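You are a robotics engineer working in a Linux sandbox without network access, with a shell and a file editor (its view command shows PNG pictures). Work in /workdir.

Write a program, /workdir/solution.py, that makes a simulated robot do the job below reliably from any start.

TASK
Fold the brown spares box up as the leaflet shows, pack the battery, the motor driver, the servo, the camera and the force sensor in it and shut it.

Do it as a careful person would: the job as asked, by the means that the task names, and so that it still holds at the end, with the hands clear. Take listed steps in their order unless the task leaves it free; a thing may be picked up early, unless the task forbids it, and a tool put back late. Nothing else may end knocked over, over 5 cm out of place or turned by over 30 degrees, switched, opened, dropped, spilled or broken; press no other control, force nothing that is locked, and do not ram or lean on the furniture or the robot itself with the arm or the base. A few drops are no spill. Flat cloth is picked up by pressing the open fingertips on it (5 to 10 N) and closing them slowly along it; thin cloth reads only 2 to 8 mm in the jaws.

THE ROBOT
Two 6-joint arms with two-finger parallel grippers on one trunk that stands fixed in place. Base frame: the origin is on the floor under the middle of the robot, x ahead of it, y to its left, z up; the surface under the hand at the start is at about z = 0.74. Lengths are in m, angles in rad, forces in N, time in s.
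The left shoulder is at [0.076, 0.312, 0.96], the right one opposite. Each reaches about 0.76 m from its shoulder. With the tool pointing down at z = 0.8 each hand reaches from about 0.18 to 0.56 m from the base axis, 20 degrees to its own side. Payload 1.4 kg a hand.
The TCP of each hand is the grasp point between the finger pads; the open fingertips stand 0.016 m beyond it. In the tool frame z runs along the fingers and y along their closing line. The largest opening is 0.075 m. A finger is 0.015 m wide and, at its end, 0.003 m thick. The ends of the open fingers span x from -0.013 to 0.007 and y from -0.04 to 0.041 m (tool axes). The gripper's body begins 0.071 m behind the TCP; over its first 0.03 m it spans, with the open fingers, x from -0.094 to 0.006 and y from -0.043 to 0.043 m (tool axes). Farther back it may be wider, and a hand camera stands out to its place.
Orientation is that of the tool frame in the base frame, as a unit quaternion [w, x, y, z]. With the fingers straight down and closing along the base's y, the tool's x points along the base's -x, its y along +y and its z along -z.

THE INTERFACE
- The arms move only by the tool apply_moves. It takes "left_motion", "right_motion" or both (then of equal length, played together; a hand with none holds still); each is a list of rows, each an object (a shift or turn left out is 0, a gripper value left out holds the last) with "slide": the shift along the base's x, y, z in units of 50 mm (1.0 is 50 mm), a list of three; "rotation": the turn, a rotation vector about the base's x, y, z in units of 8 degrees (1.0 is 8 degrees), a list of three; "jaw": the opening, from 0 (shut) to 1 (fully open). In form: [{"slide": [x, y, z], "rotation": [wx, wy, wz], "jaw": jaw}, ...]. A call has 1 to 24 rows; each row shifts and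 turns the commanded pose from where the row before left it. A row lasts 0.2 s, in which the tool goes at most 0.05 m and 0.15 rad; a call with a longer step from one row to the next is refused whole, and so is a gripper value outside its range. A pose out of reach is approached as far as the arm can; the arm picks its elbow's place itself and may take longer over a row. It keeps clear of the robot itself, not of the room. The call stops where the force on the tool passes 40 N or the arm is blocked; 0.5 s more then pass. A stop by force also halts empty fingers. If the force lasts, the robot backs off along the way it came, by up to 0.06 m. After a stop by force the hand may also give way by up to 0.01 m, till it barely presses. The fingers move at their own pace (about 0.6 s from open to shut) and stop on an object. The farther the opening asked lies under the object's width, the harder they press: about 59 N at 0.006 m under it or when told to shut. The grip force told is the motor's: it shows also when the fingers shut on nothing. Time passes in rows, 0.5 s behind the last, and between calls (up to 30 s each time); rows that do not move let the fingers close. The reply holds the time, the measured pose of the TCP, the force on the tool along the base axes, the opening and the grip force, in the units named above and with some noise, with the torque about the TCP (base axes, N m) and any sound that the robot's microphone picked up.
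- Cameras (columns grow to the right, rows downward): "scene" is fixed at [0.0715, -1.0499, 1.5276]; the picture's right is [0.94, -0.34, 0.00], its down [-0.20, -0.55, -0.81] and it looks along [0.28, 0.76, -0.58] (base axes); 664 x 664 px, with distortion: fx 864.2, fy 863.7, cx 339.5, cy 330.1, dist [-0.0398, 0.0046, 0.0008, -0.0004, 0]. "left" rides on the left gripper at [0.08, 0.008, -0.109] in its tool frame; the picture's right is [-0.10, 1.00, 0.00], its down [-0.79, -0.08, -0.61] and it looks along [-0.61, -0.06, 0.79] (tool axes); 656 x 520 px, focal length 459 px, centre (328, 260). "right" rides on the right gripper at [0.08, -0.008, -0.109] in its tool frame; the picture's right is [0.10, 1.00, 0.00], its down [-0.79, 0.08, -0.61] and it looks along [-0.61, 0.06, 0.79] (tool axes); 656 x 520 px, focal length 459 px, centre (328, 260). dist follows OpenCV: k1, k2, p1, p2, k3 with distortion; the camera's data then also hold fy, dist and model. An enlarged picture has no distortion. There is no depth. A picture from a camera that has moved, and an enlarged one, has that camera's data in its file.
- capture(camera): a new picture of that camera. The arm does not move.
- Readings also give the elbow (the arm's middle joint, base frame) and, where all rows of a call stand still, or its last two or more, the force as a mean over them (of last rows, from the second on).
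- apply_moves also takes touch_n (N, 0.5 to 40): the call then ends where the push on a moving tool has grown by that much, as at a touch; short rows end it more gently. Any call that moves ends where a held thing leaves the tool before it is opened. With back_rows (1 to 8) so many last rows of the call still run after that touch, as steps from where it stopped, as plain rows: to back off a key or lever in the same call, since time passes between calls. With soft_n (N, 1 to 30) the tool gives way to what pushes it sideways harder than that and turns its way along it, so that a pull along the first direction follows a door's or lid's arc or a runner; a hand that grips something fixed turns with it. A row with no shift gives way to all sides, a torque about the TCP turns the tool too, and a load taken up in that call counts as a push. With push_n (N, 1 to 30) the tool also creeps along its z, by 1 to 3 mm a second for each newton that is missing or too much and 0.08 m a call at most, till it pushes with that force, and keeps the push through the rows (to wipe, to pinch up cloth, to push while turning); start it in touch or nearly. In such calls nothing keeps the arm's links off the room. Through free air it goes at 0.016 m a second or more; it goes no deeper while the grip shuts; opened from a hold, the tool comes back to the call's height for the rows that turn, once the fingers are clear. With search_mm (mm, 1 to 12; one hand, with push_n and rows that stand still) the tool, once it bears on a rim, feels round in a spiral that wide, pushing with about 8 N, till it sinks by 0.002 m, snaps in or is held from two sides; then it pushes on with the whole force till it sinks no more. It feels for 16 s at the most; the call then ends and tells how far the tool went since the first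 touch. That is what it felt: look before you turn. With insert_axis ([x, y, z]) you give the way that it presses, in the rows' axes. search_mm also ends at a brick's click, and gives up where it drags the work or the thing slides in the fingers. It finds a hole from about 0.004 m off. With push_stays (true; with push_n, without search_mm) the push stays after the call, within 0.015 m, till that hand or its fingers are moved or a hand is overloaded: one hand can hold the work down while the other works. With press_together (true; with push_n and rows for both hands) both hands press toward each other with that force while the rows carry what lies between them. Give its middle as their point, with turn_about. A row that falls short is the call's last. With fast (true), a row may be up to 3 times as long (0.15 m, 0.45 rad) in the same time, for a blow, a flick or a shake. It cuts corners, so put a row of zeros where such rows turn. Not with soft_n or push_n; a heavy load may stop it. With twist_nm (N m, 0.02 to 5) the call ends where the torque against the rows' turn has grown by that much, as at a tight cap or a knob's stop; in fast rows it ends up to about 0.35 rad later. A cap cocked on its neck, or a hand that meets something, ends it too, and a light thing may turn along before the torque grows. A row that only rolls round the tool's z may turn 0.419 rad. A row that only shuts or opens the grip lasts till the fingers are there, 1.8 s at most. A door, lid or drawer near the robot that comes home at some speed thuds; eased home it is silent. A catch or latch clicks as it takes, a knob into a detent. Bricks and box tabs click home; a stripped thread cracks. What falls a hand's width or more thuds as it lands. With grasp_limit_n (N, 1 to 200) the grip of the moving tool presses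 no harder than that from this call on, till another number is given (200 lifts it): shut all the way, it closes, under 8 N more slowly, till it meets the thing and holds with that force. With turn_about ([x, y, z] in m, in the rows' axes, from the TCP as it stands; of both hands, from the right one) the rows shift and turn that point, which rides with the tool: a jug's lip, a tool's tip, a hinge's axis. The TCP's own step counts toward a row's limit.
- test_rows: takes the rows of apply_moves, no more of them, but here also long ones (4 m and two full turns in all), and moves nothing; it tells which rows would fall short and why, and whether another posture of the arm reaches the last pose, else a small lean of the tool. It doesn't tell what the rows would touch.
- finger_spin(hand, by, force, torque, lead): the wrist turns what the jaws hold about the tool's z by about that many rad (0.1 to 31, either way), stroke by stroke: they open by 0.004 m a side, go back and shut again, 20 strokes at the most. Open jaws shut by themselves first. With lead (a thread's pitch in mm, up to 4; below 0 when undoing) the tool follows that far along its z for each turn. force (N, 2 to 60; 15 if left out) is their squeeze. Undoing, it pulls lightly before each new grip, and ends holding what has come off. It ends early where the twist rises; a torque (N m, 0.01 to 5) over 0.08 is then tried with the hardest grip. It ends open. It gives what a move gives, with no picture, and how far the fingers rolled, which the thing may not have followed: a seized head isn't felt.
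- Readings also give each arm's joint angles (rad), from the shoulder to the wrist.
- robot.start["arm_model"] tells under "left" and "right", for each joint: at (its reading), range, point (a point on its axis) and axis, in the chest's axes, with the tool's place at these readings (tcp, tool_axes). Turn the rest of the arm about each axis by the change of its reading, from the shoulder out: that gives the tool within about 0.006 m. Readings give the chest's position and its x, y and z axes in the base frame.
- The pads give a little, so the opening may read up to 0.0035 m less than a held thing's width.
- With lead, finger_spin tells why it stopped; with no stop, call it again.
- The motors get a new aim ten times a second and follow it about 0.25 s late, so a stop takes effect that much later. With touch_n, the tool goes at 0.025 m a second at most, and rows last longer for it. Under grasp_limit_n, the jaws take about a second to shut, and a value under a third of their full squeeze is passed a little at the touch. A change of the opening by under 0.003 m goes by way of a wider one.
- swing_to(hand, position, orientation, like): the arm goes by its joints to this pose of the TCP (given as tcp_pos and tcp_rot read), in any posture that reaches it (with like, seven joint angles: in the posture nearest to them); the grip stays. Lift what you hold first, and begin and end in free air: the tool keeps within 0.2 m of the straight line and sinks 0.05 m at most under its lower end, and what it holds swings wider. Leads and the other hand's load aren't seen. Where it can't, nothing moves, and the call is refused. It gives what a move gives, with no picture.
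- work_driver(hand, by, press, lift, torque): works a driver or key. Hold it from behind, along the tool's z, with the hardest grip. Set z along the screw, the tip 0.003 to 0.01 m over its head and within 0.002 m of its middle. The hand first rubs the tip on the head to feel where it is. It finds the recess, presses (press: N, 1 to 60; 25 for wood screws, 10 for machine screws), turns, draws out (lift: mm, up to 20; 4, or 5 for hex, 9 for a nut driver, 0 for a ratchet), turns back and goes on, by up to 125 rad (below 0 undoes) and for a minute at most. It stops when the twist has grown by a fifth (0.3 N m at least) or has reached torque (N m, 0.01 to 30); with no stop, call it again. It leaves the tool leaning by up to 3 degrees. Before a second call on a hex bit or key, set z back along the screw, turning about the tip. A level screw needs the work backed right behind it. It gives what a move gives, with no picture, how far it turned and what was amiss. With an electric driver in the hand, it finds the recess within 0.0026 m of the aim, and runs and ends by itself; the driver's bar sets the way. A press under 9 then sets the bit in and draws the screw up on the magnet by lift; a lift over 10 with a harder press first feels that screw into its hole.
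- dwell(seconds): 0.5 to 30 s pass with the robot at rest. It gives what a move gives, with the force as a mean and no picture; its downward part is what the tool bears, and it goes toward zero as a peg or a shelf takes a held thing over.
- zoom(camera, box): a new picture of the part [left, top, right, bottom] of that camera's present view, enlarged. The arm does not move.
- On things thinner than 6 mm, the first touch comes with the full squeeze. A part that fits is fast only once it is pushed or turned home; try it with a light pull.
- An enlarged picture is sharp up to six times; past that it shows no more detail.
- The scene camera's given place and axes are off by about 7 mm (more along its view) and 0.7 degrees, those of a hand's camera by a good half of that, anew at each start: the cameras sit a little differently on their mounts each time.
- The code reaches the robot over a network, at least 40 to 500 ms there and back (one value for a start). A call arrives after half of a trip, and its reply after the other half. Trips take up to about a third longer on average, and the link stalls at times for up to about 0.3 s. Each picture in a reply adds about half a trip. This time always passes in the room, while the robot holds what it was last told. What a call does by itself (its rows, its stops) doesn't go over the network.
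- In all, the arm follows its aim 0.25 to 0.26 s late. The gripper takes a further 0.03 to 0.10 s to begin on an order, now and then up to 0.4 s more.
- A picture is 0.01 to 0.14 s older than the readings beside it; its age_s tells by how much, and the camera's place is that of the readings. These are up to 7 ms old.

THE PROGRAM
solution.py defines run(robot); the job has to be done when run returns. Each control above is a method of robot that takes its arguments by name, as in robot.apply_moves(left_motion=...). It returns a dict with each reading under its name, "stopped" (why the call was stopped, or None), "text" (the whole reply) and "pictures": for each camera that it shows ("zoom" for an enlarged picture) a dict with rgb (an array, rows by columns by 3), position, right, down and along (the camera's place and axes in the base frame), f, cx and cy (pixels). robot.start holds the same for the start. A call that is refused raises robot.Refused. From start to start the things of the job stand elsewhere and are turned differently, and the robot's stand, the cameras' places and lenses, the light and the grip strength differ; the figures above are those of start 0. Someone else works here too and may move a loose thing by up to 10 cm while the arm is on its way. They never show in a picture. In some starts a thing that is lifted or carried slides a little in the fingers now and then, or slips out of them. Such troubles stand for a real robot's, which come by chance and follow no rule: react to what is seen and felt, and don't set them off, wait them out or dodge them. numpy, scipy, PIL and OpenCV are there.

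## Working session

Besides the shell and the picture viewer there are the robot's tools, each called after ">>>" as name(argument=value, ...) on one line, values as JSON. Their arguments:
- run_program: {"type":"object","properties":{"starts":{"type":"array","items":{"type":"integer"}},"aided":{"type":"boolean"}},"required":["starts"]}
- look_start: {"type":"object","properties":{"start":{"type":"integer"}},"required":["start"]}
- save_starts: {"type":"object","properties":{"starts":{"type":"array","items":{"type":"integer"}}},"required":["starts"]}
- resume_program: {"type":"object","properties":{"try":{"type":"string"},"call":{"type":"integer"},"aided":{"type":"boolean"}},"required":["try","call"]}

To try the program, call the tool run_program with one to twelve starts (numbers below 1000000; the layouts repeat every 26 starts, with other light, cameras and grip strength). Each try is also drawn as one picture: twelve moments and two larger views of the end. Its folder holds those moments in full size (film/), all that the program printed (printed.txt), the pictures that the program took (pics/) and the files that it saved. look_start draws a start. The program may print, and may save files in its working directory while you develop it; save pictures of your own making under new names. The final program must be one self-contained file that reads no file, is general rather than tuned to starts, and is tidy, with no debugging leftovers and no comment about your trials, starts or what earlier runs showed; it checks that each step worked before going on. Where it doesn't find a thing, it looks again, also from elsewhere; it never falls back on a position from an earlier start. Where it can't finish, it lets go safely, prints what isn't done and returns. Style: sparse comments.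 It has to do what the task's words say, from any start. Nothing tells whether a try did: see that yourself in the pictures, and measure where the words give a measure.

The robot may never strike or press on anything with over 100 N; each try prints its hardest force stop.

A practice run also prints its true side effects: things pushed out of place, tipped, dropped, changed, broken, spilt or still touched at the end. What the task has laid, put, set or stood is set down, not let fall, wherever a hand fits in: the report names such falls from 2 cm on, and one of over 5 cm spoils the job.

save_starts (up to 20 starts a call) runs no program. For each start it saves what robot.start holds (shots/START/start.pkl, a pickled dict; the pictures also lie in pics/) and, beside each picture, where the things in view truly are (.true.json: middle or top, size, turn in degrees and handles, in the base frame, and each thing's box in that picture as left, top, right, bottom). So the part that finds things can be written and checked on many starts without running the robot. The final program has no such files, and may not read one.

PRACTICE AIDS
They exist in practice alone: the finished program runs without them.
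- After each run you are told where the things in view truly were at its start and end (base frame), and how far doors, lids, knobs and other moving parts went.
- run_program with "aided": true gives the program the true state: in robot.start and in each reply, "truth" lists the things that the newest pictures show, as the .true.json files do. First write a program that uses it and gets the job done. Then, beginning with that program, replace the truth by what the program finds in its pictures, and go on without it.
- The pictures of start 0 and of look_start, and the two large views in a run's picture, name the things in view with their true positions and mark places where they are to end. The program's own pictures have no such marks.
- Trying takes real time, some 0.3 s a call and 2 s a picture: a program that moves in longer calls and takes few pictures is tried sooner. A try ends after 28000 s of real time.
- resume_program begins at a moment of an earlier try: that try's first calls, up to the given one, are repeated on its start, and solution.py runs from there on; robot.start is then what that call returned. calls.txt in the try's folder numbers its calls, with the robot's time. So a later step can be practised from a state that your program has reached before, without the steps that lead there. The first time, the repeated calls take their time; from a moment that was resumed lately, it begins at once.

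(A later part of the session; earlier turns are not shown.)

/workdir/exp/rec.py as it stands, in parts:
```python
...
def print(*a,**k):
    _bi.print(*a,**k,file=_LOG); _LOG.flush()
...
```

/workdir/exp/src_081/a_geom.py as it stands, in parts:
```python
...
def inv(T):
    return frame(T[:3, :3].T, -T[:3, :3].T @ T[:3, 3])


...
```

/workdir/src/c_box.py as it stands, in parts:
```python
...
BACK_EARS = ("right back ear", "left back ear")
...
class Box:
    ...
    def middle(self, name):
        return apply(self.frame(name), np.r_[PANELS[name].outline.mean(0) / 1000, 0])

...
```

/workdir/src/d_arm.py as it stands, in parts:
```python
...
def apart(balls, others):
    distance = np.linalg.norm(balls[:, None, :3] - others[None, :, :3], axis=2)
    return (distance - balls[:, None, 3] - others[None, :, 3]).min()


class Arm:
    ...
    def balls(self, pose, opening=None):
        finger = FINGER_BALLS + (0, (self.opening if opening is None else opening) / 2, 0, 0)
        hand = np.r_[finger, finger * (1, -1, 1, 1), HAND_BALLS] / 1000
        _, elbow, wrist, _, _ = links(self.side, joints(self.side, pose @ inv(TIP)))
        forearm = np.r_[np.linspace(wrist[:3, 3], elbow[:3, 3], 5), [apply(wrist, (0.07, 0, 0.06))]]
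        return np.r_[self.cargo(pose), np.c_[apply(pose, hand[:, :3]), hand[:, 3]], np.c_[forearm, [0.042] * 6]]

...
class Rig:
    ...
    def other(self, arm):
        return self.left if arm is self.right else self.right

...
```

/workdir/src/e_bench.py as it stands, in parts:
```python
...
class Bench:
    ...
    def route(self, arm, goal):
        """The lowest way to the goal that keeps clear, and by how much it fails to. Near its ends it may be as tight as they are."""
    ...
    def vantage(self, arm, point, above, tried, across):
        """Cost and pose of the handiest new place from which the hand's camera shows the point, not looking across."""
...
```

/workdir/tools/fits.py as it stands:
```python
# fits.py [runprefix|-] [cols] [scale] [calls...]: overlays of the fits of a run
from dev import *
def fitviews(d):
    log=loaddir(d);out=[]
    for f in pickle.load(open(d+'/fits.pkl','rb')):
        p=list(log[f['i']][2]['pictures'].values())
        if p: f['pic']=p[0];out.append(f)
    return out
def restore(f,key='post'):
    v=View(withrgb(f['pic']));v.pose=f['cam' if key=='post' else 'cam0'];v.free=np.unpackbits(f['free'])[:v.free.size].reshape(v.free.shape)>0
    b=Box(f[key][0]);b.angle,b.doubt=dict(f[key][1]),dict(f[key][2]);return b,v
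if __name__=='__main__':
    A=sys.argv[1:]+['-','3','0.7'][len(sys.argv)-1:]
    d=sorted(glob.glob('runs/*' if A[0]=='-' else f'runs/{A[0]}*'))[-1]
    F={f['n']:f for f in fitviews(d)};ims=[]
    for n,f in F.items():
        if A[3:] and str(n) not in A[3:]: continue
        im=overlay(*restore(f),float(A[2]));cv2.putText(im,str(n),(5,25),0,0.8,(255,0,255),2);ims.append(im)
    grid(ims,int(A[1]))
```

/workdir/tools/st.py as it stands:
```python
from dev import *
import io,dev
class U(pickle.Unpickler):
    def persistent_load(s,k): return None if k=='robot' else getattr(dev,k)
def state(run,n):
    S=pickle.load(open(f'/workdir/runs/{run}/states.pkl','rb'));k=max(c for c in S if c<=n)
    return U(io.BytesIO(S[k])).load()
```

```bash
cd /workdir && cat src/c_parts.py | sed -n 1,159p; cat tools/dev.py 2>/dev/null || cat dev.py
```

```text
# The parts. Sizes and their places in the box are in mm.

COMPASS = np.c_[cosd(np.arange(0, 360, 10)), sind(np.arange(0, 360, 10))]


def prism(outline, height):
    return np.array([(x, y, z) for x, y in outline for z in (0, height)]) / 1000


def oblong(length, width):
    return [(x * (length - a) / 2, y * (width - b) / 2) for x in (-1, 1) for y in (-1, 1) for a, b in ((0, 3), (3, 0))]


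class Part:
    """A loose part. It is found by its colour and placed by fitting its shape to the patch's outline."""

    flat, slot, solid, grounded, yaws = None, None, 0.7, 0.4, range(0, 360, 2)

    def __init__(self, name):
        self.name, self.size, self.pose, self.lying, self.packed = name, self.flat, None, False, False

    def shape(self, size):
        return prism(oblong(*size[:2]), size[2])

    def sizes(self):
        length, width, height = self.flat
        return (length, width, height), (length, height, width)

    def marked(self, view, patch, pose):
        return True

    def grips(self):
        """Cost, turn of the jaws against the part, and width between them."""
        length, width, _ = self.size
        across = [(0, 0, width), (3 if length < 55 else 45, 90, length)]
        return [(cost + 1.3 * abs(skew), turned + half + skew, span / cosd(skew) + 16 * sind(abs(skew)))
                for cost, turned, span in across for half in (0, 180) for skew in (0, -10, 10, -20, 20) if span < 55 or not skew]

    def balls(self, pose=None):
        steps = [np.linspace(9 - side / 2, side / 2 - 9, int(side / 16) + 1) for side in self.size[:2]]
        points = np.array(list(itertools.product(*steps, {9, self.size[2] - 10}))) / 1000
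        return np.insert(apply(self.pose if pose is None else pose, points), 3, 0.012, axis=1)

    def fit(self, view, border, size):
        """Misfit (mm) and pose for a patch's border. Where the patch is cut off, the part may reach farther."""
        farthest = border[np.argmax(border @ COMPASS.T, axis=0)]
        extent, clear = dot(farthest, COMPASS) + 1.5, view.shows(farthest + 3 * COMPASS)
        place = view.on_plane(farthest.mean(0), TABLE + size[2] / 2000) - (0, 0, size[2] / 2000)
        turned = np.array([apply(rz(yaw), self.shape(size)) for yaw in self.yaws])
        for grounded in (10, self.grounded):
            miss = extent - (view.project(turned + place) @ COMPASS.T).max(1)
            slope = COMPASS @ (view.project(place + 0.001 * np.eye(3)[:2]) - view.project(place)).T
            sight = view.pose[:3, 3] - place
            effect = np.c_[slope, (extent - COMPASS @ view.project(place)) / sight[2] / 1000, np.ones(len(slope))]
            change = miss[:, clear] @ np.linalg.pinv(np.r_[effect[clear], [(0, 0, grounded, 0), (0, 0, 0, 3)]])[:, :-2].T
            rest = miss - change @ effect.T
            misfit = np.sqrt(np.mean(np.where(clear, rest, np.maximum(rest, 0)) ** 2, axis=1) + change[:, 2:] ** 2 @ (0.02, 0.12))
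            best = np.argmin(misfit)
            place = place + change[best, :3] @ [(1, 0, 0), (0, 1, 0), sight / sight[2]] / 1000
        place[2] = max(place[2], TABLE - 0.003)
        return misfit[best] / np.linalg.norm(slope, axis=1).max() + 3 * (1 - clear.mean()), shift(*place) @ rz(self.yaws[best])

    def sought(self, view):
        """The best match in the view, as (misfit, pose, size as it lies)."""
        matches = [(np.inf, None, None)]
        for mask in self.masks(view):
            for contour in cv2.findContours(grow(grow(mask & view.free, 1), -1).astype(np.uint8), cv2.RETR_LIST, cv2.CHAIN_APPROX_SIMPLE)[0]:
                hull = cv2.convexHull(contour)
                border = hull[:, 0] + 0.5
                if -cv2.contourArea(contour, oriented=True) < max(250, self.solid * cv2.contourArea(hull)):
                    continue
                ground = view.on_plane(border, TABLE + 0.01)
                x, y, _ = ground.mean(0)
                if not (0.025 < np.ptp(ground, axis=0).max() < 0.12 and 0.15 < x < 0.85 and abs(y) < 0.7):
                    continue
                patch = grow(cv2.fillConvexPoly(np.zeros(mask.shape, np.uint8), hull, 1), -3)
                for odd, size in enumerate(self.sizes()):
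                    misfit, pose = self.fit(view, border, size)
                    moved = 1 if self.pose is None else np.linalg.norm(gap(self.pose, pose)[:2])
                    plain = not (patch.any() and self.marked(view, patch, pose))
                    matches.append((misfit + 0.6 * odd + plain * min(0.2 + 6 * moved, 3), pose, size))
        return min(matches, key=lambda match: match[0])


class Battery(Part):
    flat, slot = (65, 33, 15), (35, 36, 0)

    def masks(self, view):
        return [(view.tint > 0.7) & (view.hue > 0.69) & (view.hue < 0.95)]


class Driver(Part):
    flat, slot = (50, 36, 15.5), (2, -28, 90)

    def masks(self, view):
        return [(view.tint > 0.65) & (view.hue < 0.27)]


class Servo(Part):
    flat, slot, solid = (41, 34, 18.5), (-40, 35, 0), 0.5

    def shape(self, size):
        return prism(oblong(*size[:2]) + [(-27, 10), (27, 10)] * (size == self.flat), size[2])

    def grips(self):
        return [(cost + 25, turned, span + 14) if abs(sind(turned)) > 0.7 else (cost, turned, span + 4) for cost, turned, span in super().grips()]

    def masks(self, view):
        return [view.tint < -0.5]

    def marked(self, view, patch, pose):
        return 0.03 < np.mean((view.tint[patch] > -0.3) & (view.level[patch] > 85)) < 0.4


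class Camera(Part):
    flat, slot = (42, 36, 13.5), (50, -27, 90)

    def masks(self, view):
        return [grow(grow((view.level < limit) & (np.abs(view.tint) < 0.4), -2), 2) for limit in (30, 38, 47, 58, 70, 84)]

    def marked(self, view, patch, pose):
        return 0.02 < np.mean(view.level[patch] > 2 * np.median(view.level[patch])) < 0.25


class Sensor(Part):
    flat, slot, grounded, yaws = (44, 44, 19), (-48, -26, 0), 10, [0]

    def shape(self, size):
        return prism(22 * COMPASS[::2], 19)

    def sizes(self):
        return [self.flat]

    def grips(self):
        return [(0, turned, 44) for turned in range(0, 360, 15)]

    def balls(self, pose=None):
        return np.insert(apply(self.pose if pose is None else pose, np.insert(0.011 * COMPASS[::4], 2, 0.009, axis=1)), 3, 0.012, axis=1)

    def masks(self, view):
        return [(blur(view.tint, 1.5) < limit) & (view.tint > -0.3) & (view.level > 45) for limit in (-0.04, -0.02, 0.2)]

    def marked(self, view, patch, pose):
        """Looks for the circle of six holes, and centres the pose on it."""
        depth = cv2.morphologyEx(np.log(view.level), cv2.MORPH_BLACKHAT, np.ones((13, 13), np.uint8))
        spots = np.argwhere(patch & (depth > 0.1) & (depth == cv2.dilate(depth, np.ones((7, 7), np.uint8))))
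        spots = view.on_plane(spots[:, ::-1] + 0.5, TABLE + 0.019)[:, :2]
        for a, b in itertools.combinations(spots, 2):
            if abs(np.linalg.norm(a - b) - 0.03) < 0.003:
                due = (a + b) / 2 + COMPASS[::6] @ [(a - b) / 2, (a - b)[::-1] * (-0.5, 0.5)]
                if np.sum(np.linalg.norm(due[:, None] - spots, axis=2).min(1) < 0.0022) >= 5:
                    pose[:2, 3] = (a + b) / 2
                    return True
        return False


KINDS = {"battery": Battery, "motor driver": Driver, "servo": Servo, "camera": Camera, "force sensor": Sensor}


import sys; sys.path.insert(0,'/workdir/tools')
from util import *
exec(''.join(open(f).read() for f in sorted(glob.glob('/workdir/src/[a-z]_*.py'))))
exec(open('/workdir/exp/main.py').read())
def overlay(box,view,scale=1.0):
    im=cv2.resize(np.clip(view.rgb*np.where(view.free,1.15,0.7)[...,None],0,255).astype(np.uint8)[:,:,::-1],None,fx=scale,fy=scale).copy()
    o,p,uv,n,band,backed=box.edges(view)
    if len(o):
        c=box.contrast(view,uv,n,band,backed,2).max(1)
        for q,k,b in zip(uv,c,backed): cv2.circle(im,tuple(((q*scale-.5)*8).astype(int)),10,((0,255,0) if not b else (255,200,0)) if k>0.13 else (0,0,255),-1,cv2.LINE_AA,3)
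    return im
def grid(ims,cols,f='/workdir/v/a.png'):
    ims=list(ims)
    while len(ims)%cols: ims.append(ims[0]*0)
    cv2.imwrite(f,np.vstack([np.hstack(ims[i:i+cols]) for i in range(0,len(ims),cols)]))
def tname(n): return n[17:].replace('lid wing','wing').replace('lid flap','flap')
def shot(s):
    st=pickle.load(open(f'/workdir/shots/{s}/start.pkl','rb'));T={}
    for f in glob.glob(f'/workdir/shots/{s}/pics/*.true.json'):
        for t in json.load(open(f))['things']: T[t['name']]=t
    return st,T
def readpose(r,h):
    w=list(r[h+'_tcp_rot']);return frame(Rot.from_quat(w[1:]+w[:1]).as_matrix(),r[h+'_tcp_pos'])
def loaddir(d):
    log=pickle.load(open(d+'/log.pkl','rb'))
    files=sorted(glob.glob(d+'/pics/*.png'),key=lambda f:int(os.path.basename(f).split('_')[0]))
    k=len(log[0][2]['pictures'])
    for f in files[:k]: log[0][2]['pictures'][f.split('_')[-1][:-4]]['file']=f
    for name,kw,r in log[1:]:
        for c in r['pictures']:
            if k<len(files): r['pictures'][c]['file']=files[k]
            k+=1
    return log
class Replay:
    Refused=KeyError
    def __init__(s,d): s.log=loaddir(d);s.i=0;s.start=s.get(0)
    def get(s,i): r=dict(s.log[i][2]);r['pictures']={c:withrgb(p) for c,p in r['pictures'].items()};return r
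    def __getattr__(s,n):
        def g(**k):
            s.i+=1
            while s.log[s.i][0]!=n: s.i+=1
            return s.get(s.i)
        return g
def loadset():
    S=pickle.load(open('/workdir/set.pkl','rb'))
    for s,D in sorted(S.items()):
        vs=[]
        for p,bx,pose,free,name in D['views']:
            v=View(withrgb(p));v.pose=pose;v.free=np.unpackbits(free).reshape(v.free.shape)>0;v.bx=bx;v.name=name;vs.append(v)
        yield s,D['T'],D['box'],vs
PRY=[(21,22)];SOFT=[6]
def tell(*a): pass
```

```bash
cd /workdir && sed -n 60,300p src/c_box.py
```

```text
def panel_at(flat):
    cell = np.clip((flat[..., :2] * 1000 - SHEET_CORNER) * SHEET_SCALE, 0, np.array(SHEET.shape[::-1]) - 1).astype(int)
    return SHEET[cell[..., 1], cell[..., 0]]


def trace_rims():
    rows = []
    for number, outline in [*enumerate(panel.outline for panel in PANELS.values()), *((0, slot) for slot in SLOTS)]:
        for a, b in zip(outline, np.roll(outline, -1, axis=0)):
            count = int(np.linalg.norm(b - a) / 4.5)
            dx, dy = unit(b - a)
            rows += [(number, *(a + (b - a) * (i + 0.5) / count) / 1000, 0, dy, -dx, 0) for i in range(count)]
    rows = np.array(rows)
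    return rows[:, 0].astype(int), rows[:, 1:4], rows[:, 4:]


def chain(name):
    return chain(PANELS[name].parent) + [name] if PANELS[name].parent else []


RIM_PANEL, RIM, RIM_OUT = trace_rims()
RIM_NEXT = panel_at(RIM + 0.0008 * RIM_OUT)
RIM_CUT = RIM_NEXT == 255
FRONT = ("front wall", "wall top", "inner wall")
FRONT_EARS = ("left front ear", "right front ear")
BACK_EARS = ("right back ear", "left back ear")
RIM_COVERED = (np.isin(RIM_PANEL, [NAMES.index(name) for name in ("base", "inner wall", *FRONT_EARS)]) & RIM_CUT)
OUTLINE, ON_CARD, SCORED, FAINT = range(4)
CARRIES = np.array([[hinge in chain(name) for hinge in NAMES] for name in NAMES])
GRID = np.array([(x, y, 0) for x in range(-135, 136, 10) for y in range(-185, 336, 10)]) / 1000
GRID = GRID[panel_at(GRID) < 255]


class Box:
    """Pose and crease angles of the blank, kept up to date by fitting its edges to pictures."""

    locked = False

    def __init__(self, pose):
        self.pose = pose
        self.angle = dict.fromkeys(NAMES, 0.0)
        self.doubt = dict.fromkeys(NAMES, 0.1)
        self.unseen = set()

    def expect(self, name, angle, doubt):
        self.angle[name], self.doubt[name] = angle, doubt
        (self.unseen.add if doubt > 2.5 else self.unseen.discard)(name)

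    def expect_all(self, names, angles, doubts):
        for expectation in zip(names, angles, doubts):
            self.expect(*expectation)

    def lock(self):
        self.locked = True
        for name in (*FRONT, *FRONT_EARS, "left side", "right side"):
            self.expect(name, {"wall top": 79, "inner wall": 100}.get(name, 90), 0.1)

    def middle(self, name):
        return apply(self.frame(name), np.r_[PANELS[name].outline.mean(0) / 1000, 0])

    def frames(self, changed=()):
        angle = {**self.angle, **dict(changed)}
        frames = {None: self.pose @ shift(z=CARD / 2)}
        for name, panel in PANELS.items():
            frames[name] = frames[panel.parent] @ panel.hinge @ ry(-angle[name]) @ inv(panel.hinge)
        return np.array([frames[name] for name in NAMES])

    def frame(self, name, changed=()):
        return self.frames(changed)[NAMES.index(name)]

    def hinge(self, name):
        """Frame on a crease: x toward the unfolded panel, z to the side that it folds to."""
        return self.frame(PANELS[name].parent) @ PANELS[name].hinge

    def cloud(self, changed=(), without=()):
        flat, owner = np.r_[GRID, RIM[::2]], np.r_[panel_at(GRID), RIM_PANEL[::2]]
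        T = self.frames(changed)[owner]
        points = np.einsum("nij,nj->ni", T[:, :3, :3], flat) + T[:, :3, 3]
        return points[~np.isin(owner, [NAMES.index(name) for name in without])]

    def edges(self, view, changed=(), among=None):
        """Edge points that the view should show: panel, point, pixel, normal, width in pixels, kind."""
        frames, eye = self.frames(changed), view.pose[:3, 3]
        index = np.arange(len(RIM)) if among is None else np.flatnonzero(among[RIM_PANEL])
        owner, T, cut = RIM_PANEL[index], frames[RIM_PANEL[index]], RIM_CUT[index]
        middle = np.einsum("nij,nj->ni", T[:, :3, :3], RIM[index]) + T[:, :3, 3]
        out, face = np.einsum("nij,nj->ni", T[:, :3, :3], RIM_OUT[index]), T[:, :3, 2]
        sight = unit(eye - middle)
        along, facing = np.cross(face, out), dot(face, sight)
        across = unit(np.cross(along, sight))
        across *= np.sign(dot(across, out))[:, None]
        other = np.where(cut, owner, RIM_NEXT[index])
        next_face = frames[other, :3, 2]
        scored = (other > owner) & (facing > 0.3) & (dot(next_face, sight) > 0.1)
        corner = (face + next_face) / np.maximum(1 + dot(face, next_face), 0.5)[:, None]
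        lift = CARD / 2 * np.where((cut | scored)[:, None], corner * np.sign(facing)[:, None], across)
        point = middle + lift
        uv = view.project(point)
        normal = unit((view.project(point + 0.001 * along) - uv)[:, ::-1] * (1, -1))
        normal *= np.sign(dot(normal, view.project(point + 0.001 * across) - uv))[:, None]
        far = np.where(cut[:, None], middle - lift, point + 0.004 * out * scored[:, None])
        band = np.maximum(dot(view.project(far) - uv, normal), 0)
        beyond = middle + across * (np.abs(dot(lift, across)) + 0.001)[:, None]
        hidden, backed = np.zeros((2, len(index)), bool)
        for number, panel in enumerate(frames):
            source, targets = apply(inv(panel), eye), apply(inv(panel), [point, beyond])
            reach = source[2] / (source[2] - targets[..., 2:] + 1e-12)
            hit = (panel_at(source + reach * (targets - source)) == number) & (owner != number) & (reach[..., 0] > 0)
            hidden |= hit[0] & (reach[0, :, 0] < 1)
            backed |= hit[1]
        kind = np.select([scored, ~backed, band > 1], [SCORED, OUTLINE, ON_CARD], FAINT)
        keep = ~hidden & (cut | (kind != FAINT)) & ((np.abs(facing) > 0.04) | (band > 3))
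        keep &= ~(scored & np.isin(other, [NAMES.index("wall top"), NAMES.index("inner wall")]))
        keep &= ~(RIM_COVERED[index] & self.locked)
        if among is not None:
            keep &= scored | among[other]
        keep &= view.shows(uv) & view.shows(uv + normal * (band[:, None] + 3))
        return [values[keep] for values in (np.minimum(owner, other), point, uv, normal, band, kind)]

    @staticmethod
    def contrast(view, uv, normal, band, kind, reach):
        """How much each place along each normal looks like a scored line, or like an edge with its fluted cut face."""
        steps = np.arange(-reach, reach + 1)[None, :, None, None]
        beside = np.linspace(-7.5, 7.5, 6)[None, None, :, None] * (normal[:, ::-1] * (1, -1))[:, None, None]

        def read(image, *offsets):
            places = (uv[:, None, None] + (steps + np.reshape(offset, (-1, 1, 1, 1))) * normal[:, None, None] for offset in offsets)
            return np.array([sample(image, place + beside) for place in places])

        inside, face, end, outside = read(view.warmth, -1.5, 1.5, band - 1.5, band + 1.5).mean(3)
        drop = 0.6 * (inside - face) + np.where(kind == ON_CARD, -0.5, 0.4)[:, None] * (end - outside)
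        lines = read(view.level, -3, 0.3 * band, 0.7 * band, band + 3)
        flutes = np.tensordot((-0.5, 0.5, 0.5, -0.5), lines.std(3) / (lines.mean(3) + 20), 1)
        wide = np.clip(band[:, None] / 3 - 1, 0, 1)
        edge = np.minimum(drop / (np.maximum(inside, 0) + 15) + wide * flutes, 1.03 - wide + 3 * flutes)
        shades = lines.mean(3)
        step = np.abs(shades[0] - shades[3]) - 0.5 * np.abs(shades[0] + shades[3] - shades[1] - shades[2])
        edge = np.maximum(edge, np.minimum(1.5 * step / (shades[0] + 20), 0.25) * ((kind != OUTLINE) & (band < 3))[:, None])
        left, middle, right = read(view.level, -band, 0, band).mean(3)
        valley = np.minimum((left + right) / 2 - middle, 2 * (np.minimum(left, right) - middle)) / (middle + 1)
        shown = view.shows(uv[:, None] + steps[..., 0] * normal[:, None])
        return shown * np.where((kind == SCORED)[:, None], 2.8 * valley * (inside > 14) * (valley < 0.2), edge)

    def sure(self):
        return CARRIES @ np.array([self.doubt[name] > 2.5 for name in NAMES]) == 0

    def place_roughly(self, views):
        """Shifts and turns the box to where the views show the most card."""
        cloud, steps = apply(inv(self.pose), self.cloud()[::4]), np.arange(-0.18, 0.185, 0.012)
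        moves, best = np.array([(x, y, 0) for x in steps for y in steps]), (0, self.pose)
        votes = [blur(view.free * np.where(view.brown, 1, -1.0 * (view.level > 90)), 3) for view in views]
        for yaw in range(-40, 41, 4):
            points = apply(self.pose @ rz(yaw), cloud) + moves[:, None]
            score = sum(sample(vote, view.project(points)).mean(1) for vote, view in zip(votes, views))
            score -= 0.3 * np.linalg.norm(moves, axis=1) + abs(yaw) / 1000
            if score.max() > best[0]:
                best = (score.max(), shift(*moves[score.argmax()]) @ self.pose @ rz(yaw))
        self.pose = best[1]

    def search_pose(self, view, spread, swing):
        opened = {name: min(angle, 60) for name, angle in self.angle.items() if self.doubt[name] > 2.5}
        _, point, _, normal, _, kind = self.edges(view, opened, self.sure())
        if len(kind) < 10:
            return
        card = blur(view.brown & view.free, 4) / (blur(view.free, 4) + 1e-3)
        slope = -10 * np.dstack(np.gradient(card)[::-1]) * view.free[..., None]
        dark = cv2.morphologyEx(blur(np.log(view.level), 2.5), cv2.MORPH_BLACKHAT, np.ones((21, 21), np.uint8))
        features = np.dstack([slope, np.clip(dark / 0.06 - 0.4, 0, 0.8) * (card > 0.6) * view.free]).astype(np.float32)
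        due = np.c_[normal * (kind == OUTLINE)[:, None], np.choose(kind, (0.5, 1, 1, 0.5))]
        steps = np.arange(-int(spread / 0.003), int(spread / 0.003) + 1) * 0.003
        moves = np.array([(x, y, 0) for x in steps for y in steps])
        best, few = (0, self.pose), slice(None, None, 1 + len(kind) // 150)
        for yaw in np.arange(-int(swing / 1.5), int(swing / 1.5) + 1) * 1.5:
            turned = apply(self.pose @ rz(yaw) @ inv(self.pose), point[few])
            score = dot(sample(features, view.project(turned + moves[:, None])), due[few]).sum(1)
            score *= 1 - 0.1 * dot(moves, moves) / spread ** 2 - 0.1 * (yaw / swing) ** 2
            if score.max() > best[0]:
                best = (score.max(), shift(*moves[score.argmax()]) @ self.pose @ rz(yaw))
        self.pose = best[1]

    def search_angle(self, view, name, taken):
        """Tries all angles of a doubtful crease on the edges not taken yet and returns whether one stands out."""
        expected, number = self.angle[name], NAMES.index(name)
        tried = np.arange(-40 if "ear" in name else -6, {"inner wall": 80, "back wall": 96, "lid": 100, "flap": 100}.get(name, 135), 2.0)
        if name == "wall top" or self.doubt[name] < 5 or name not in self.unseen:
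            tried = expected + np.arange(-3, 3.1, 0.25) * self.doubt[name]
        scores = -0.3 * np.log1p(((tried - expected) / self.doubt[name]) ** 2 / 2)
        for i, angle in enumerate(tried):
            owner, _, uv, normal, band, kind = self.edges(view, {name: angle}, CARRIES[:, number])
            if len(owner):
                seen = np.clip(self.contrast(view, uv, normal, band, kind, 3).max(1), 0, 0.3) - 0.13
                seen = np.where(sample(taken, uv) > 0.5, np.minimum(seen, 0.03), seen)
                scores[i] += np.where((owner == number) & (kind != FAINT), seen, np.maximum(seen, 0))[kind != SCORED].sum()
        self.angle[name] = tried[np.argmax(scores)]
        return scores.max() > scores[np.abs(tried - self.angle[name]) > 15].max(initial=-9) + 0.6

    def fit(self, view, spread=0.02, swing=6, camera=(0.002, 0.4), reaches=(12, 8, 5, 4, 3, 3)):
        """Fits box and camera to the view. Returns, for each panel, how many edge points were due and found."""
        if spread > 0.004:
            self.search_pose(view, spread, swing)
        doubts = np.array([self.doubt[name] for name in NAMES])
        sigma = np.r_[[camera[0]] * 3, np.radians([camera[1]] * 3), spread, spread, np.radians(np.r_[swing, doubts])]
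        moved, view.ambiguous = np.zeros(len(sigma)), []
        if doubts.max() > 2.5:
            self.refine(view, sigma, moved, reaches[:3], self.sure())
            taken = np.zeros(view.free.shape, np.float32)
            for _, _, uv, normal, _, kind in zip(*self.edges(view, among=self.sure())):
                ends = [tuple(map(int, uv + side * normal[::-1] * (1, -1))) for side in (-7, 7)]
                cv2.line(taken, *ends, int(kind == OUTLINE), 7)
            view.ambiguous = [name for name in NAMES if self.doubt[name] > 2.5 and not self.search_angle(view, name, taken)]
        due, found, view.covariance = self.refine(view, sigma, moved, reaches)
        for name, doubt in zip(NAMES, np.degrees(np.sqrt(np.diag(view.covariance)[9:]))):
            self.doubt[name] = min(self.doubt[name], max(doubt, 1.0))
        return due, found

    def mismatch(self, view):
        """How much card the view shows outside the box's outline, and bare bench inside it."""
        shape, bare = np.zeros(view.free.shape, bool), (np.abs(view.tint) < 0.12) & (view.level > 100)
        for panel, T in zip(PANELS.values(), self.frames()):
            for z in (-CARD / 2, CARD / 2):
                shape |= view.outline(apply(T, np.insert(panel.outline / 1000, 2, z, axis=1)), hull=False)
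        _, patches = cv2.connectedComponents(grow(view.brown, -2).astype(np.uint8))
        return grow(view.free & np.where(shape, bare, (patches > 0) & np.isin(patches, patches[shape])), -3).sum() / 4000

    def track(self, view, spread, swing, least):
        """Fits to the view, searching more widely if need be. Returns whether the fit is to be believed."""
        before, tries, suspects = (self.pose, view.pose, dict(self.angle), dict(self.doubt)), [], []
        for reach, turning, doubting in ((spread, swing, False), (max(spread, 0.05), max(swing, 12), False), (0.03, 8, True)):
            self.pose, view.pose, self.angle = before[0], before[1], dict(before[2])
            self.doubt = {name: 10 if doubting and name in suspects else doubt for name, doubt in before[3].items()}
            due, found = self.fit(view, reach, turning)
            score = found.sum() / (due.sum() + 5) - min(self.mismatch(view), 0.25)
            seen = found @ CARRIES >= np.maximum(6, 0.5 * due @ CARRIES)
            tries.append((score - 0.01 * len(tries), seen, view.ambiguous, self.pose, view.pose, self.angle, self.doubt))
            amiss = ((found < 0.5 * due - 5) | (score < 0.7)) & [before[3][name] > 0.5 for name in NAMES]
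            suspects += itertools.compress(NAMES, amiss)
            if score > 0.85 and not amiss.any():
                break
        score, seen, ambiguous, *state = max(tries, key=lambda entry: entry[0])
        view.score = score, len(tries)
        self.pose, view.pose, self.angle, self.doubt = state if score > least else before
```

```bash
cd /workdir && W=150 ./sl 083_start41 700 782 | grep -v "^#.* [lr] -14" ; cat > /tmp/a.py <<'E'
import sys;sys.path.insert(0,'tools')
from st import *
np.set_printoptions(precision=3,suppress=True,linewidth=200)
for run,n in (('083_start56',271),('083_start50',314)):
    b=state(run,n)
    print([ (a.name,a.push) for a in b.arms], b.box.unseen)
    for name in BACK_EARS:
        offers=[(*b.vantage(arm,b.box.middle(name),75,[],np.zeros(3)),arm) for arm in b.arms]
        for c,p,arm in offers:
            if p is not None:
                lack,way=b.route(arm,p);mate=b.rig.other(arm)
                print(run,name,arm.name,round(c),(inv(b.box.pose)@p)[:3,3],lack,min(apart(arm.balls(q),mate.balls(mate.goal)) for q in way))
E
./py /tmp/a.py
```

```text
  #510 fit 136/163 box 399,-48,-3.3 bw=104~3(8) lid=74~4 flap=87~4 rbe=83~0(91)
  #529 fit 182/267 box 397,-55,-3.1 bw=135~9(10) lid=84~4(-2) flap=88~10 rbe=83~0(91)
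#530 t1349 r -85,-80,131 d 0,1,-1 F -0,-1,-0 w74.7 |
  #531 fit 214/261 box 391,-53,-2.9 bw=88~1(10) lid=91~1(-2) flap=102~1 rbe=83~0(91)
#532 t1355 r -108,-46,168 d 1,1,-1 F 0,-0,-1 w74.7 |
  #533 fit 289/361 box 392,-54,-2.8 bw=102~1(10) lid=77~1(-2) flap=75~6 rbe=83~0(91)
shut? 5.748 ['battery', 'motor driver', 'camera', 'force sensor']
#534 t1360 r -86,-80,131 d -0,-0,2 F -1,0,2 w74.7 |
  #535 fit 227/250 box 392,-53,-3.5 bw=13~2(10) lid=93~2(-2) flap=54~20 rbe=83~0(91)
#537 t1371 r 54,70,82 d 0,1,1 F -5,-5,-1 w74.7 |
  #538 fit 201/256 box 396,-51,-3.0 bw=9~1(10) lid=7~2(-2) flap=54~20 rbe=83~0(91)
  #541 fit 189/204 box 397,-54,-3.1 lid=4~1(-2) flap=54~20(28)
  #555 fit 169/170 box 393,-57,-3.1 lid=71~1(72) flap=55~4(34) rbe=83~0(90)
  #574 fit 173/179 box 397,-61,-2.8 lid=93~1(92) rbe=83~0(90)
#575 t1452 r -108,-45,168 d -0,2,0 F 2,1,-0 w74.9 | rw=100
  #576 fit 309/347 box 391,-61,-2.5 rbe=83~0(90)
shut? 0.0 []
The box is folded, packed and shut.
[('left', array([0., 0., 0.])), ('right', array([  0. ,   0. , -13.2]))] {'flap'}
083_start56 right back ear left 31 [0.113 0.127 0.104] 0 0.012870301414778164
083_start56 right back ear right 17 [0.015 0.129 0.105] 0 0.019973209234228777
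083_start56 left back ear right 6 [-0.098  0.139  0.104] 0 0.019973209234228777
[('left', array([0., 0., 0.])), ('right', array([0., 0., 0.]))] {'left back ear', 'right back ear'}
083_start50 right back ear left 17 [0.011 0.127 0.104] 0 -0.04555761419203227
083_start50 right back ear right 13 [-0.005  0.084  0.104] 0 0.04730410344850376
083_start50 left back ear left 13 [-0.095  0.142  0.104] 0 -0.0602888721060123
083_start50 left back ear right 6 [-0.113  0.127  0.104] 0 0.04730410344850376
```

```bash
cd /workdir && cat exp/rec.py | head -80; ./py tools/fits.py 083_start41 4 0.5 451 454 462 476 493 496 510 541
```

```text
import pickle as _pk, builtins as _bi, traceback as _tb
np.set_printoptions(precision=2,suppress=True,linewidth=200)
_LOG=open('log.txt','w')
def print(*a,**k):
    _bi.print(*a,**k,file=_LOG); _LOG.flush()
def _f(v): return ','.join(f'{x:.0f}' for x in v)
def _tn(n): return n[17:].replace('lid wing','wing').replace('lid flap','flap')
def _ab(n): return n if ' ' not in n else ''.join(w[0] for w in n.split())
class Rec:
    def __init__(s,robot):
        s._r=robot; s.start=robot.start; s.Refused=robot.Refused; s.log=[]; s.n=0; s.ang={}; s.shown={}; s.box=None; s._add('start',{},robot.start)
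    def _add(s,name,kw,r):
        d={k:v for k,v in r.items() if k!='pictures'}
        d['pictures']={c:{k:v for k,v in p.items() if k!='rgb'} for c,p in r.get('pictures',{}).items()}
        s.log.append((name,kw,d)); s.reply=r
        s.fresh=[_tn(t['name']) for t in r.get('truth',[])]
        for t in r.get('truth',[]):
            if 'now' in t and t['name'].startswith('brown'): s.ang[_tn(t['name'])]=t['now']
            if t['name']=='brown spares box': s.box=t
        if name in('apply_moves','dwell'):
            ex=[l for l in r['text'].split('\n') if not l.startswith(('left_','right_','chest','t:','left joints','right joints','stops so far'))]
            if ex: print('   !!',s.n,ex)
    def news(s):
        o=[f"box {_f(np.r_[np.array(s.box['centre'][:2])*1e3,s.box['yaw']])}"+(f"/tilt{s.box['tilt']}" if s.box['tilt'] else '')] if s.box else []
        for k,v in s.ang.items():
            if abs(v-s.shown.get(k,0))>0.9: s.shown[k]=v;o.append(f'{_ab(k)}={v:.0f}')
        return ' '.join(o)
    def __getattr__(s,name):
        f=getattr(s._r,name)
        def g(**kw):
            r=f(**kw); s.n+=1; s._add(name,kw,r); return r
        return g
_play=Rig.play
def _p(s,**k):
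    arms=[a for a in s.arms if a.rows]
    try: _play(s,**k)
    finally:
        B=inv(_BOX[0].pose) if _BOX else np.eye(4)
        print(f"#{s.robot.n} t{s.readings['t']:.0f}",*[f"{a.name[0]} {_f((B@a.goal)[:3,3]*1e3)} d {_f((B@a.pose-B@a.goal)[:3,3]*1e3)} F {_f(B[:3,:3]@a.force)} w{a.width:.1f}"+(f' LIM{a.slack(a.goal):.0f}' if a.slack(a.goal)<0 else '') for a in arms],'|',s.robot.news())
        if _BENCH:
            f=_io.BytesIO();_P(f).dump(_BENCH[0]);_STATES[s.robot.n]=f.getvalue()
Rig.play=_p
import io as _io, base64 as _b64
_STATES={};_BENCH=[]
class _P(_pk.Pickler):
    def persistent_id(s,o):
        if isinstance(o,Rec): return 'robot'
        if isinstance(o,type) and globals().get(o.__name__) is o and o.__module__==Rig.__module__: return o.__name__
class _U(_pk.Unpickler):
    def persistent_load(s,k): return _ROB[0] if k=='robot' else globals()[k]
_binit=Bench.__init__
def _bi2(s,r): _binit(s,r);_BENCH[:]=[s]
Bench.__init__=_bi2
def resumed(robot):
    global TAG
    B=[(a,c,_U(_io.BytesIO(_b64.b64decode(s))).load()) for a,c,s in _SAVED]
    TAG,c,b=min(B,key=lambda e:sum(np.abs(np.subtract(e[2].rig.readings[k],robot.start[k])).sum() for k in('left_tcp_pos','right_tcp_pos')))
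    _BENCH[:]=[b];_BOX[:]=[b.box];robot.n=c;b.rig.readings=dict(robot.start);print('resumed',TAG)
    return b
_FITS=[];_BOX=[];_ROB=[]
_fit=Box.fit
def _ft(s,view,*a,**k):
    un=[n for n in NAMES if s.doubt[n]>2.5]; p0=view.pose
    pre=(s.pose,dict(s.angle),dict(s.doubt))
    due,found=_fit(s,view,*a,**k);_BOX[:]=[s];R=_ROB[0]
    if len(a)<3:
        _FITS.append(dict(n=R.n,i=len(R.log)-1,pre=pre,cam0=p0,args=a,post=(s.pose,dict(s.angle),dict(s.doubt)),cam=view.pose,free=np.packbits(view.free),truth=dict(R.ang),fresh=R.fresh,box=R.box))
    if len(a)<3: print(f"  #{R.n} fit {found.sum():.0f}/{due.sum():.0f} box {_f(s.pose[:2,3]*1e3)},{heading(s.pose):.1f} cam {_f(gap(p0,view.pose)*1e3)}",*[f"{_ab(n)}={s.angle[n]:.0f}~{s.doubt[n]:.0f}"+(f"({R.ang[n]:.0f})" if n in R.fresh else '') for n in NAMES[1:] if n in un or n in R.fresh and not (s.locked and n in FRONT) and abs(s.angle[n]-R.ang[n])>4])
    return due,found
Box.fit=_ft
_conf=Bench.confirm
def _cf(s,arm):
    _conf(s,arm)
Bench.confirm=_cf
_run=run
def run(robot):
    R=Rec(robot);_ROB[:]=[R]
    try: _run(R)
```

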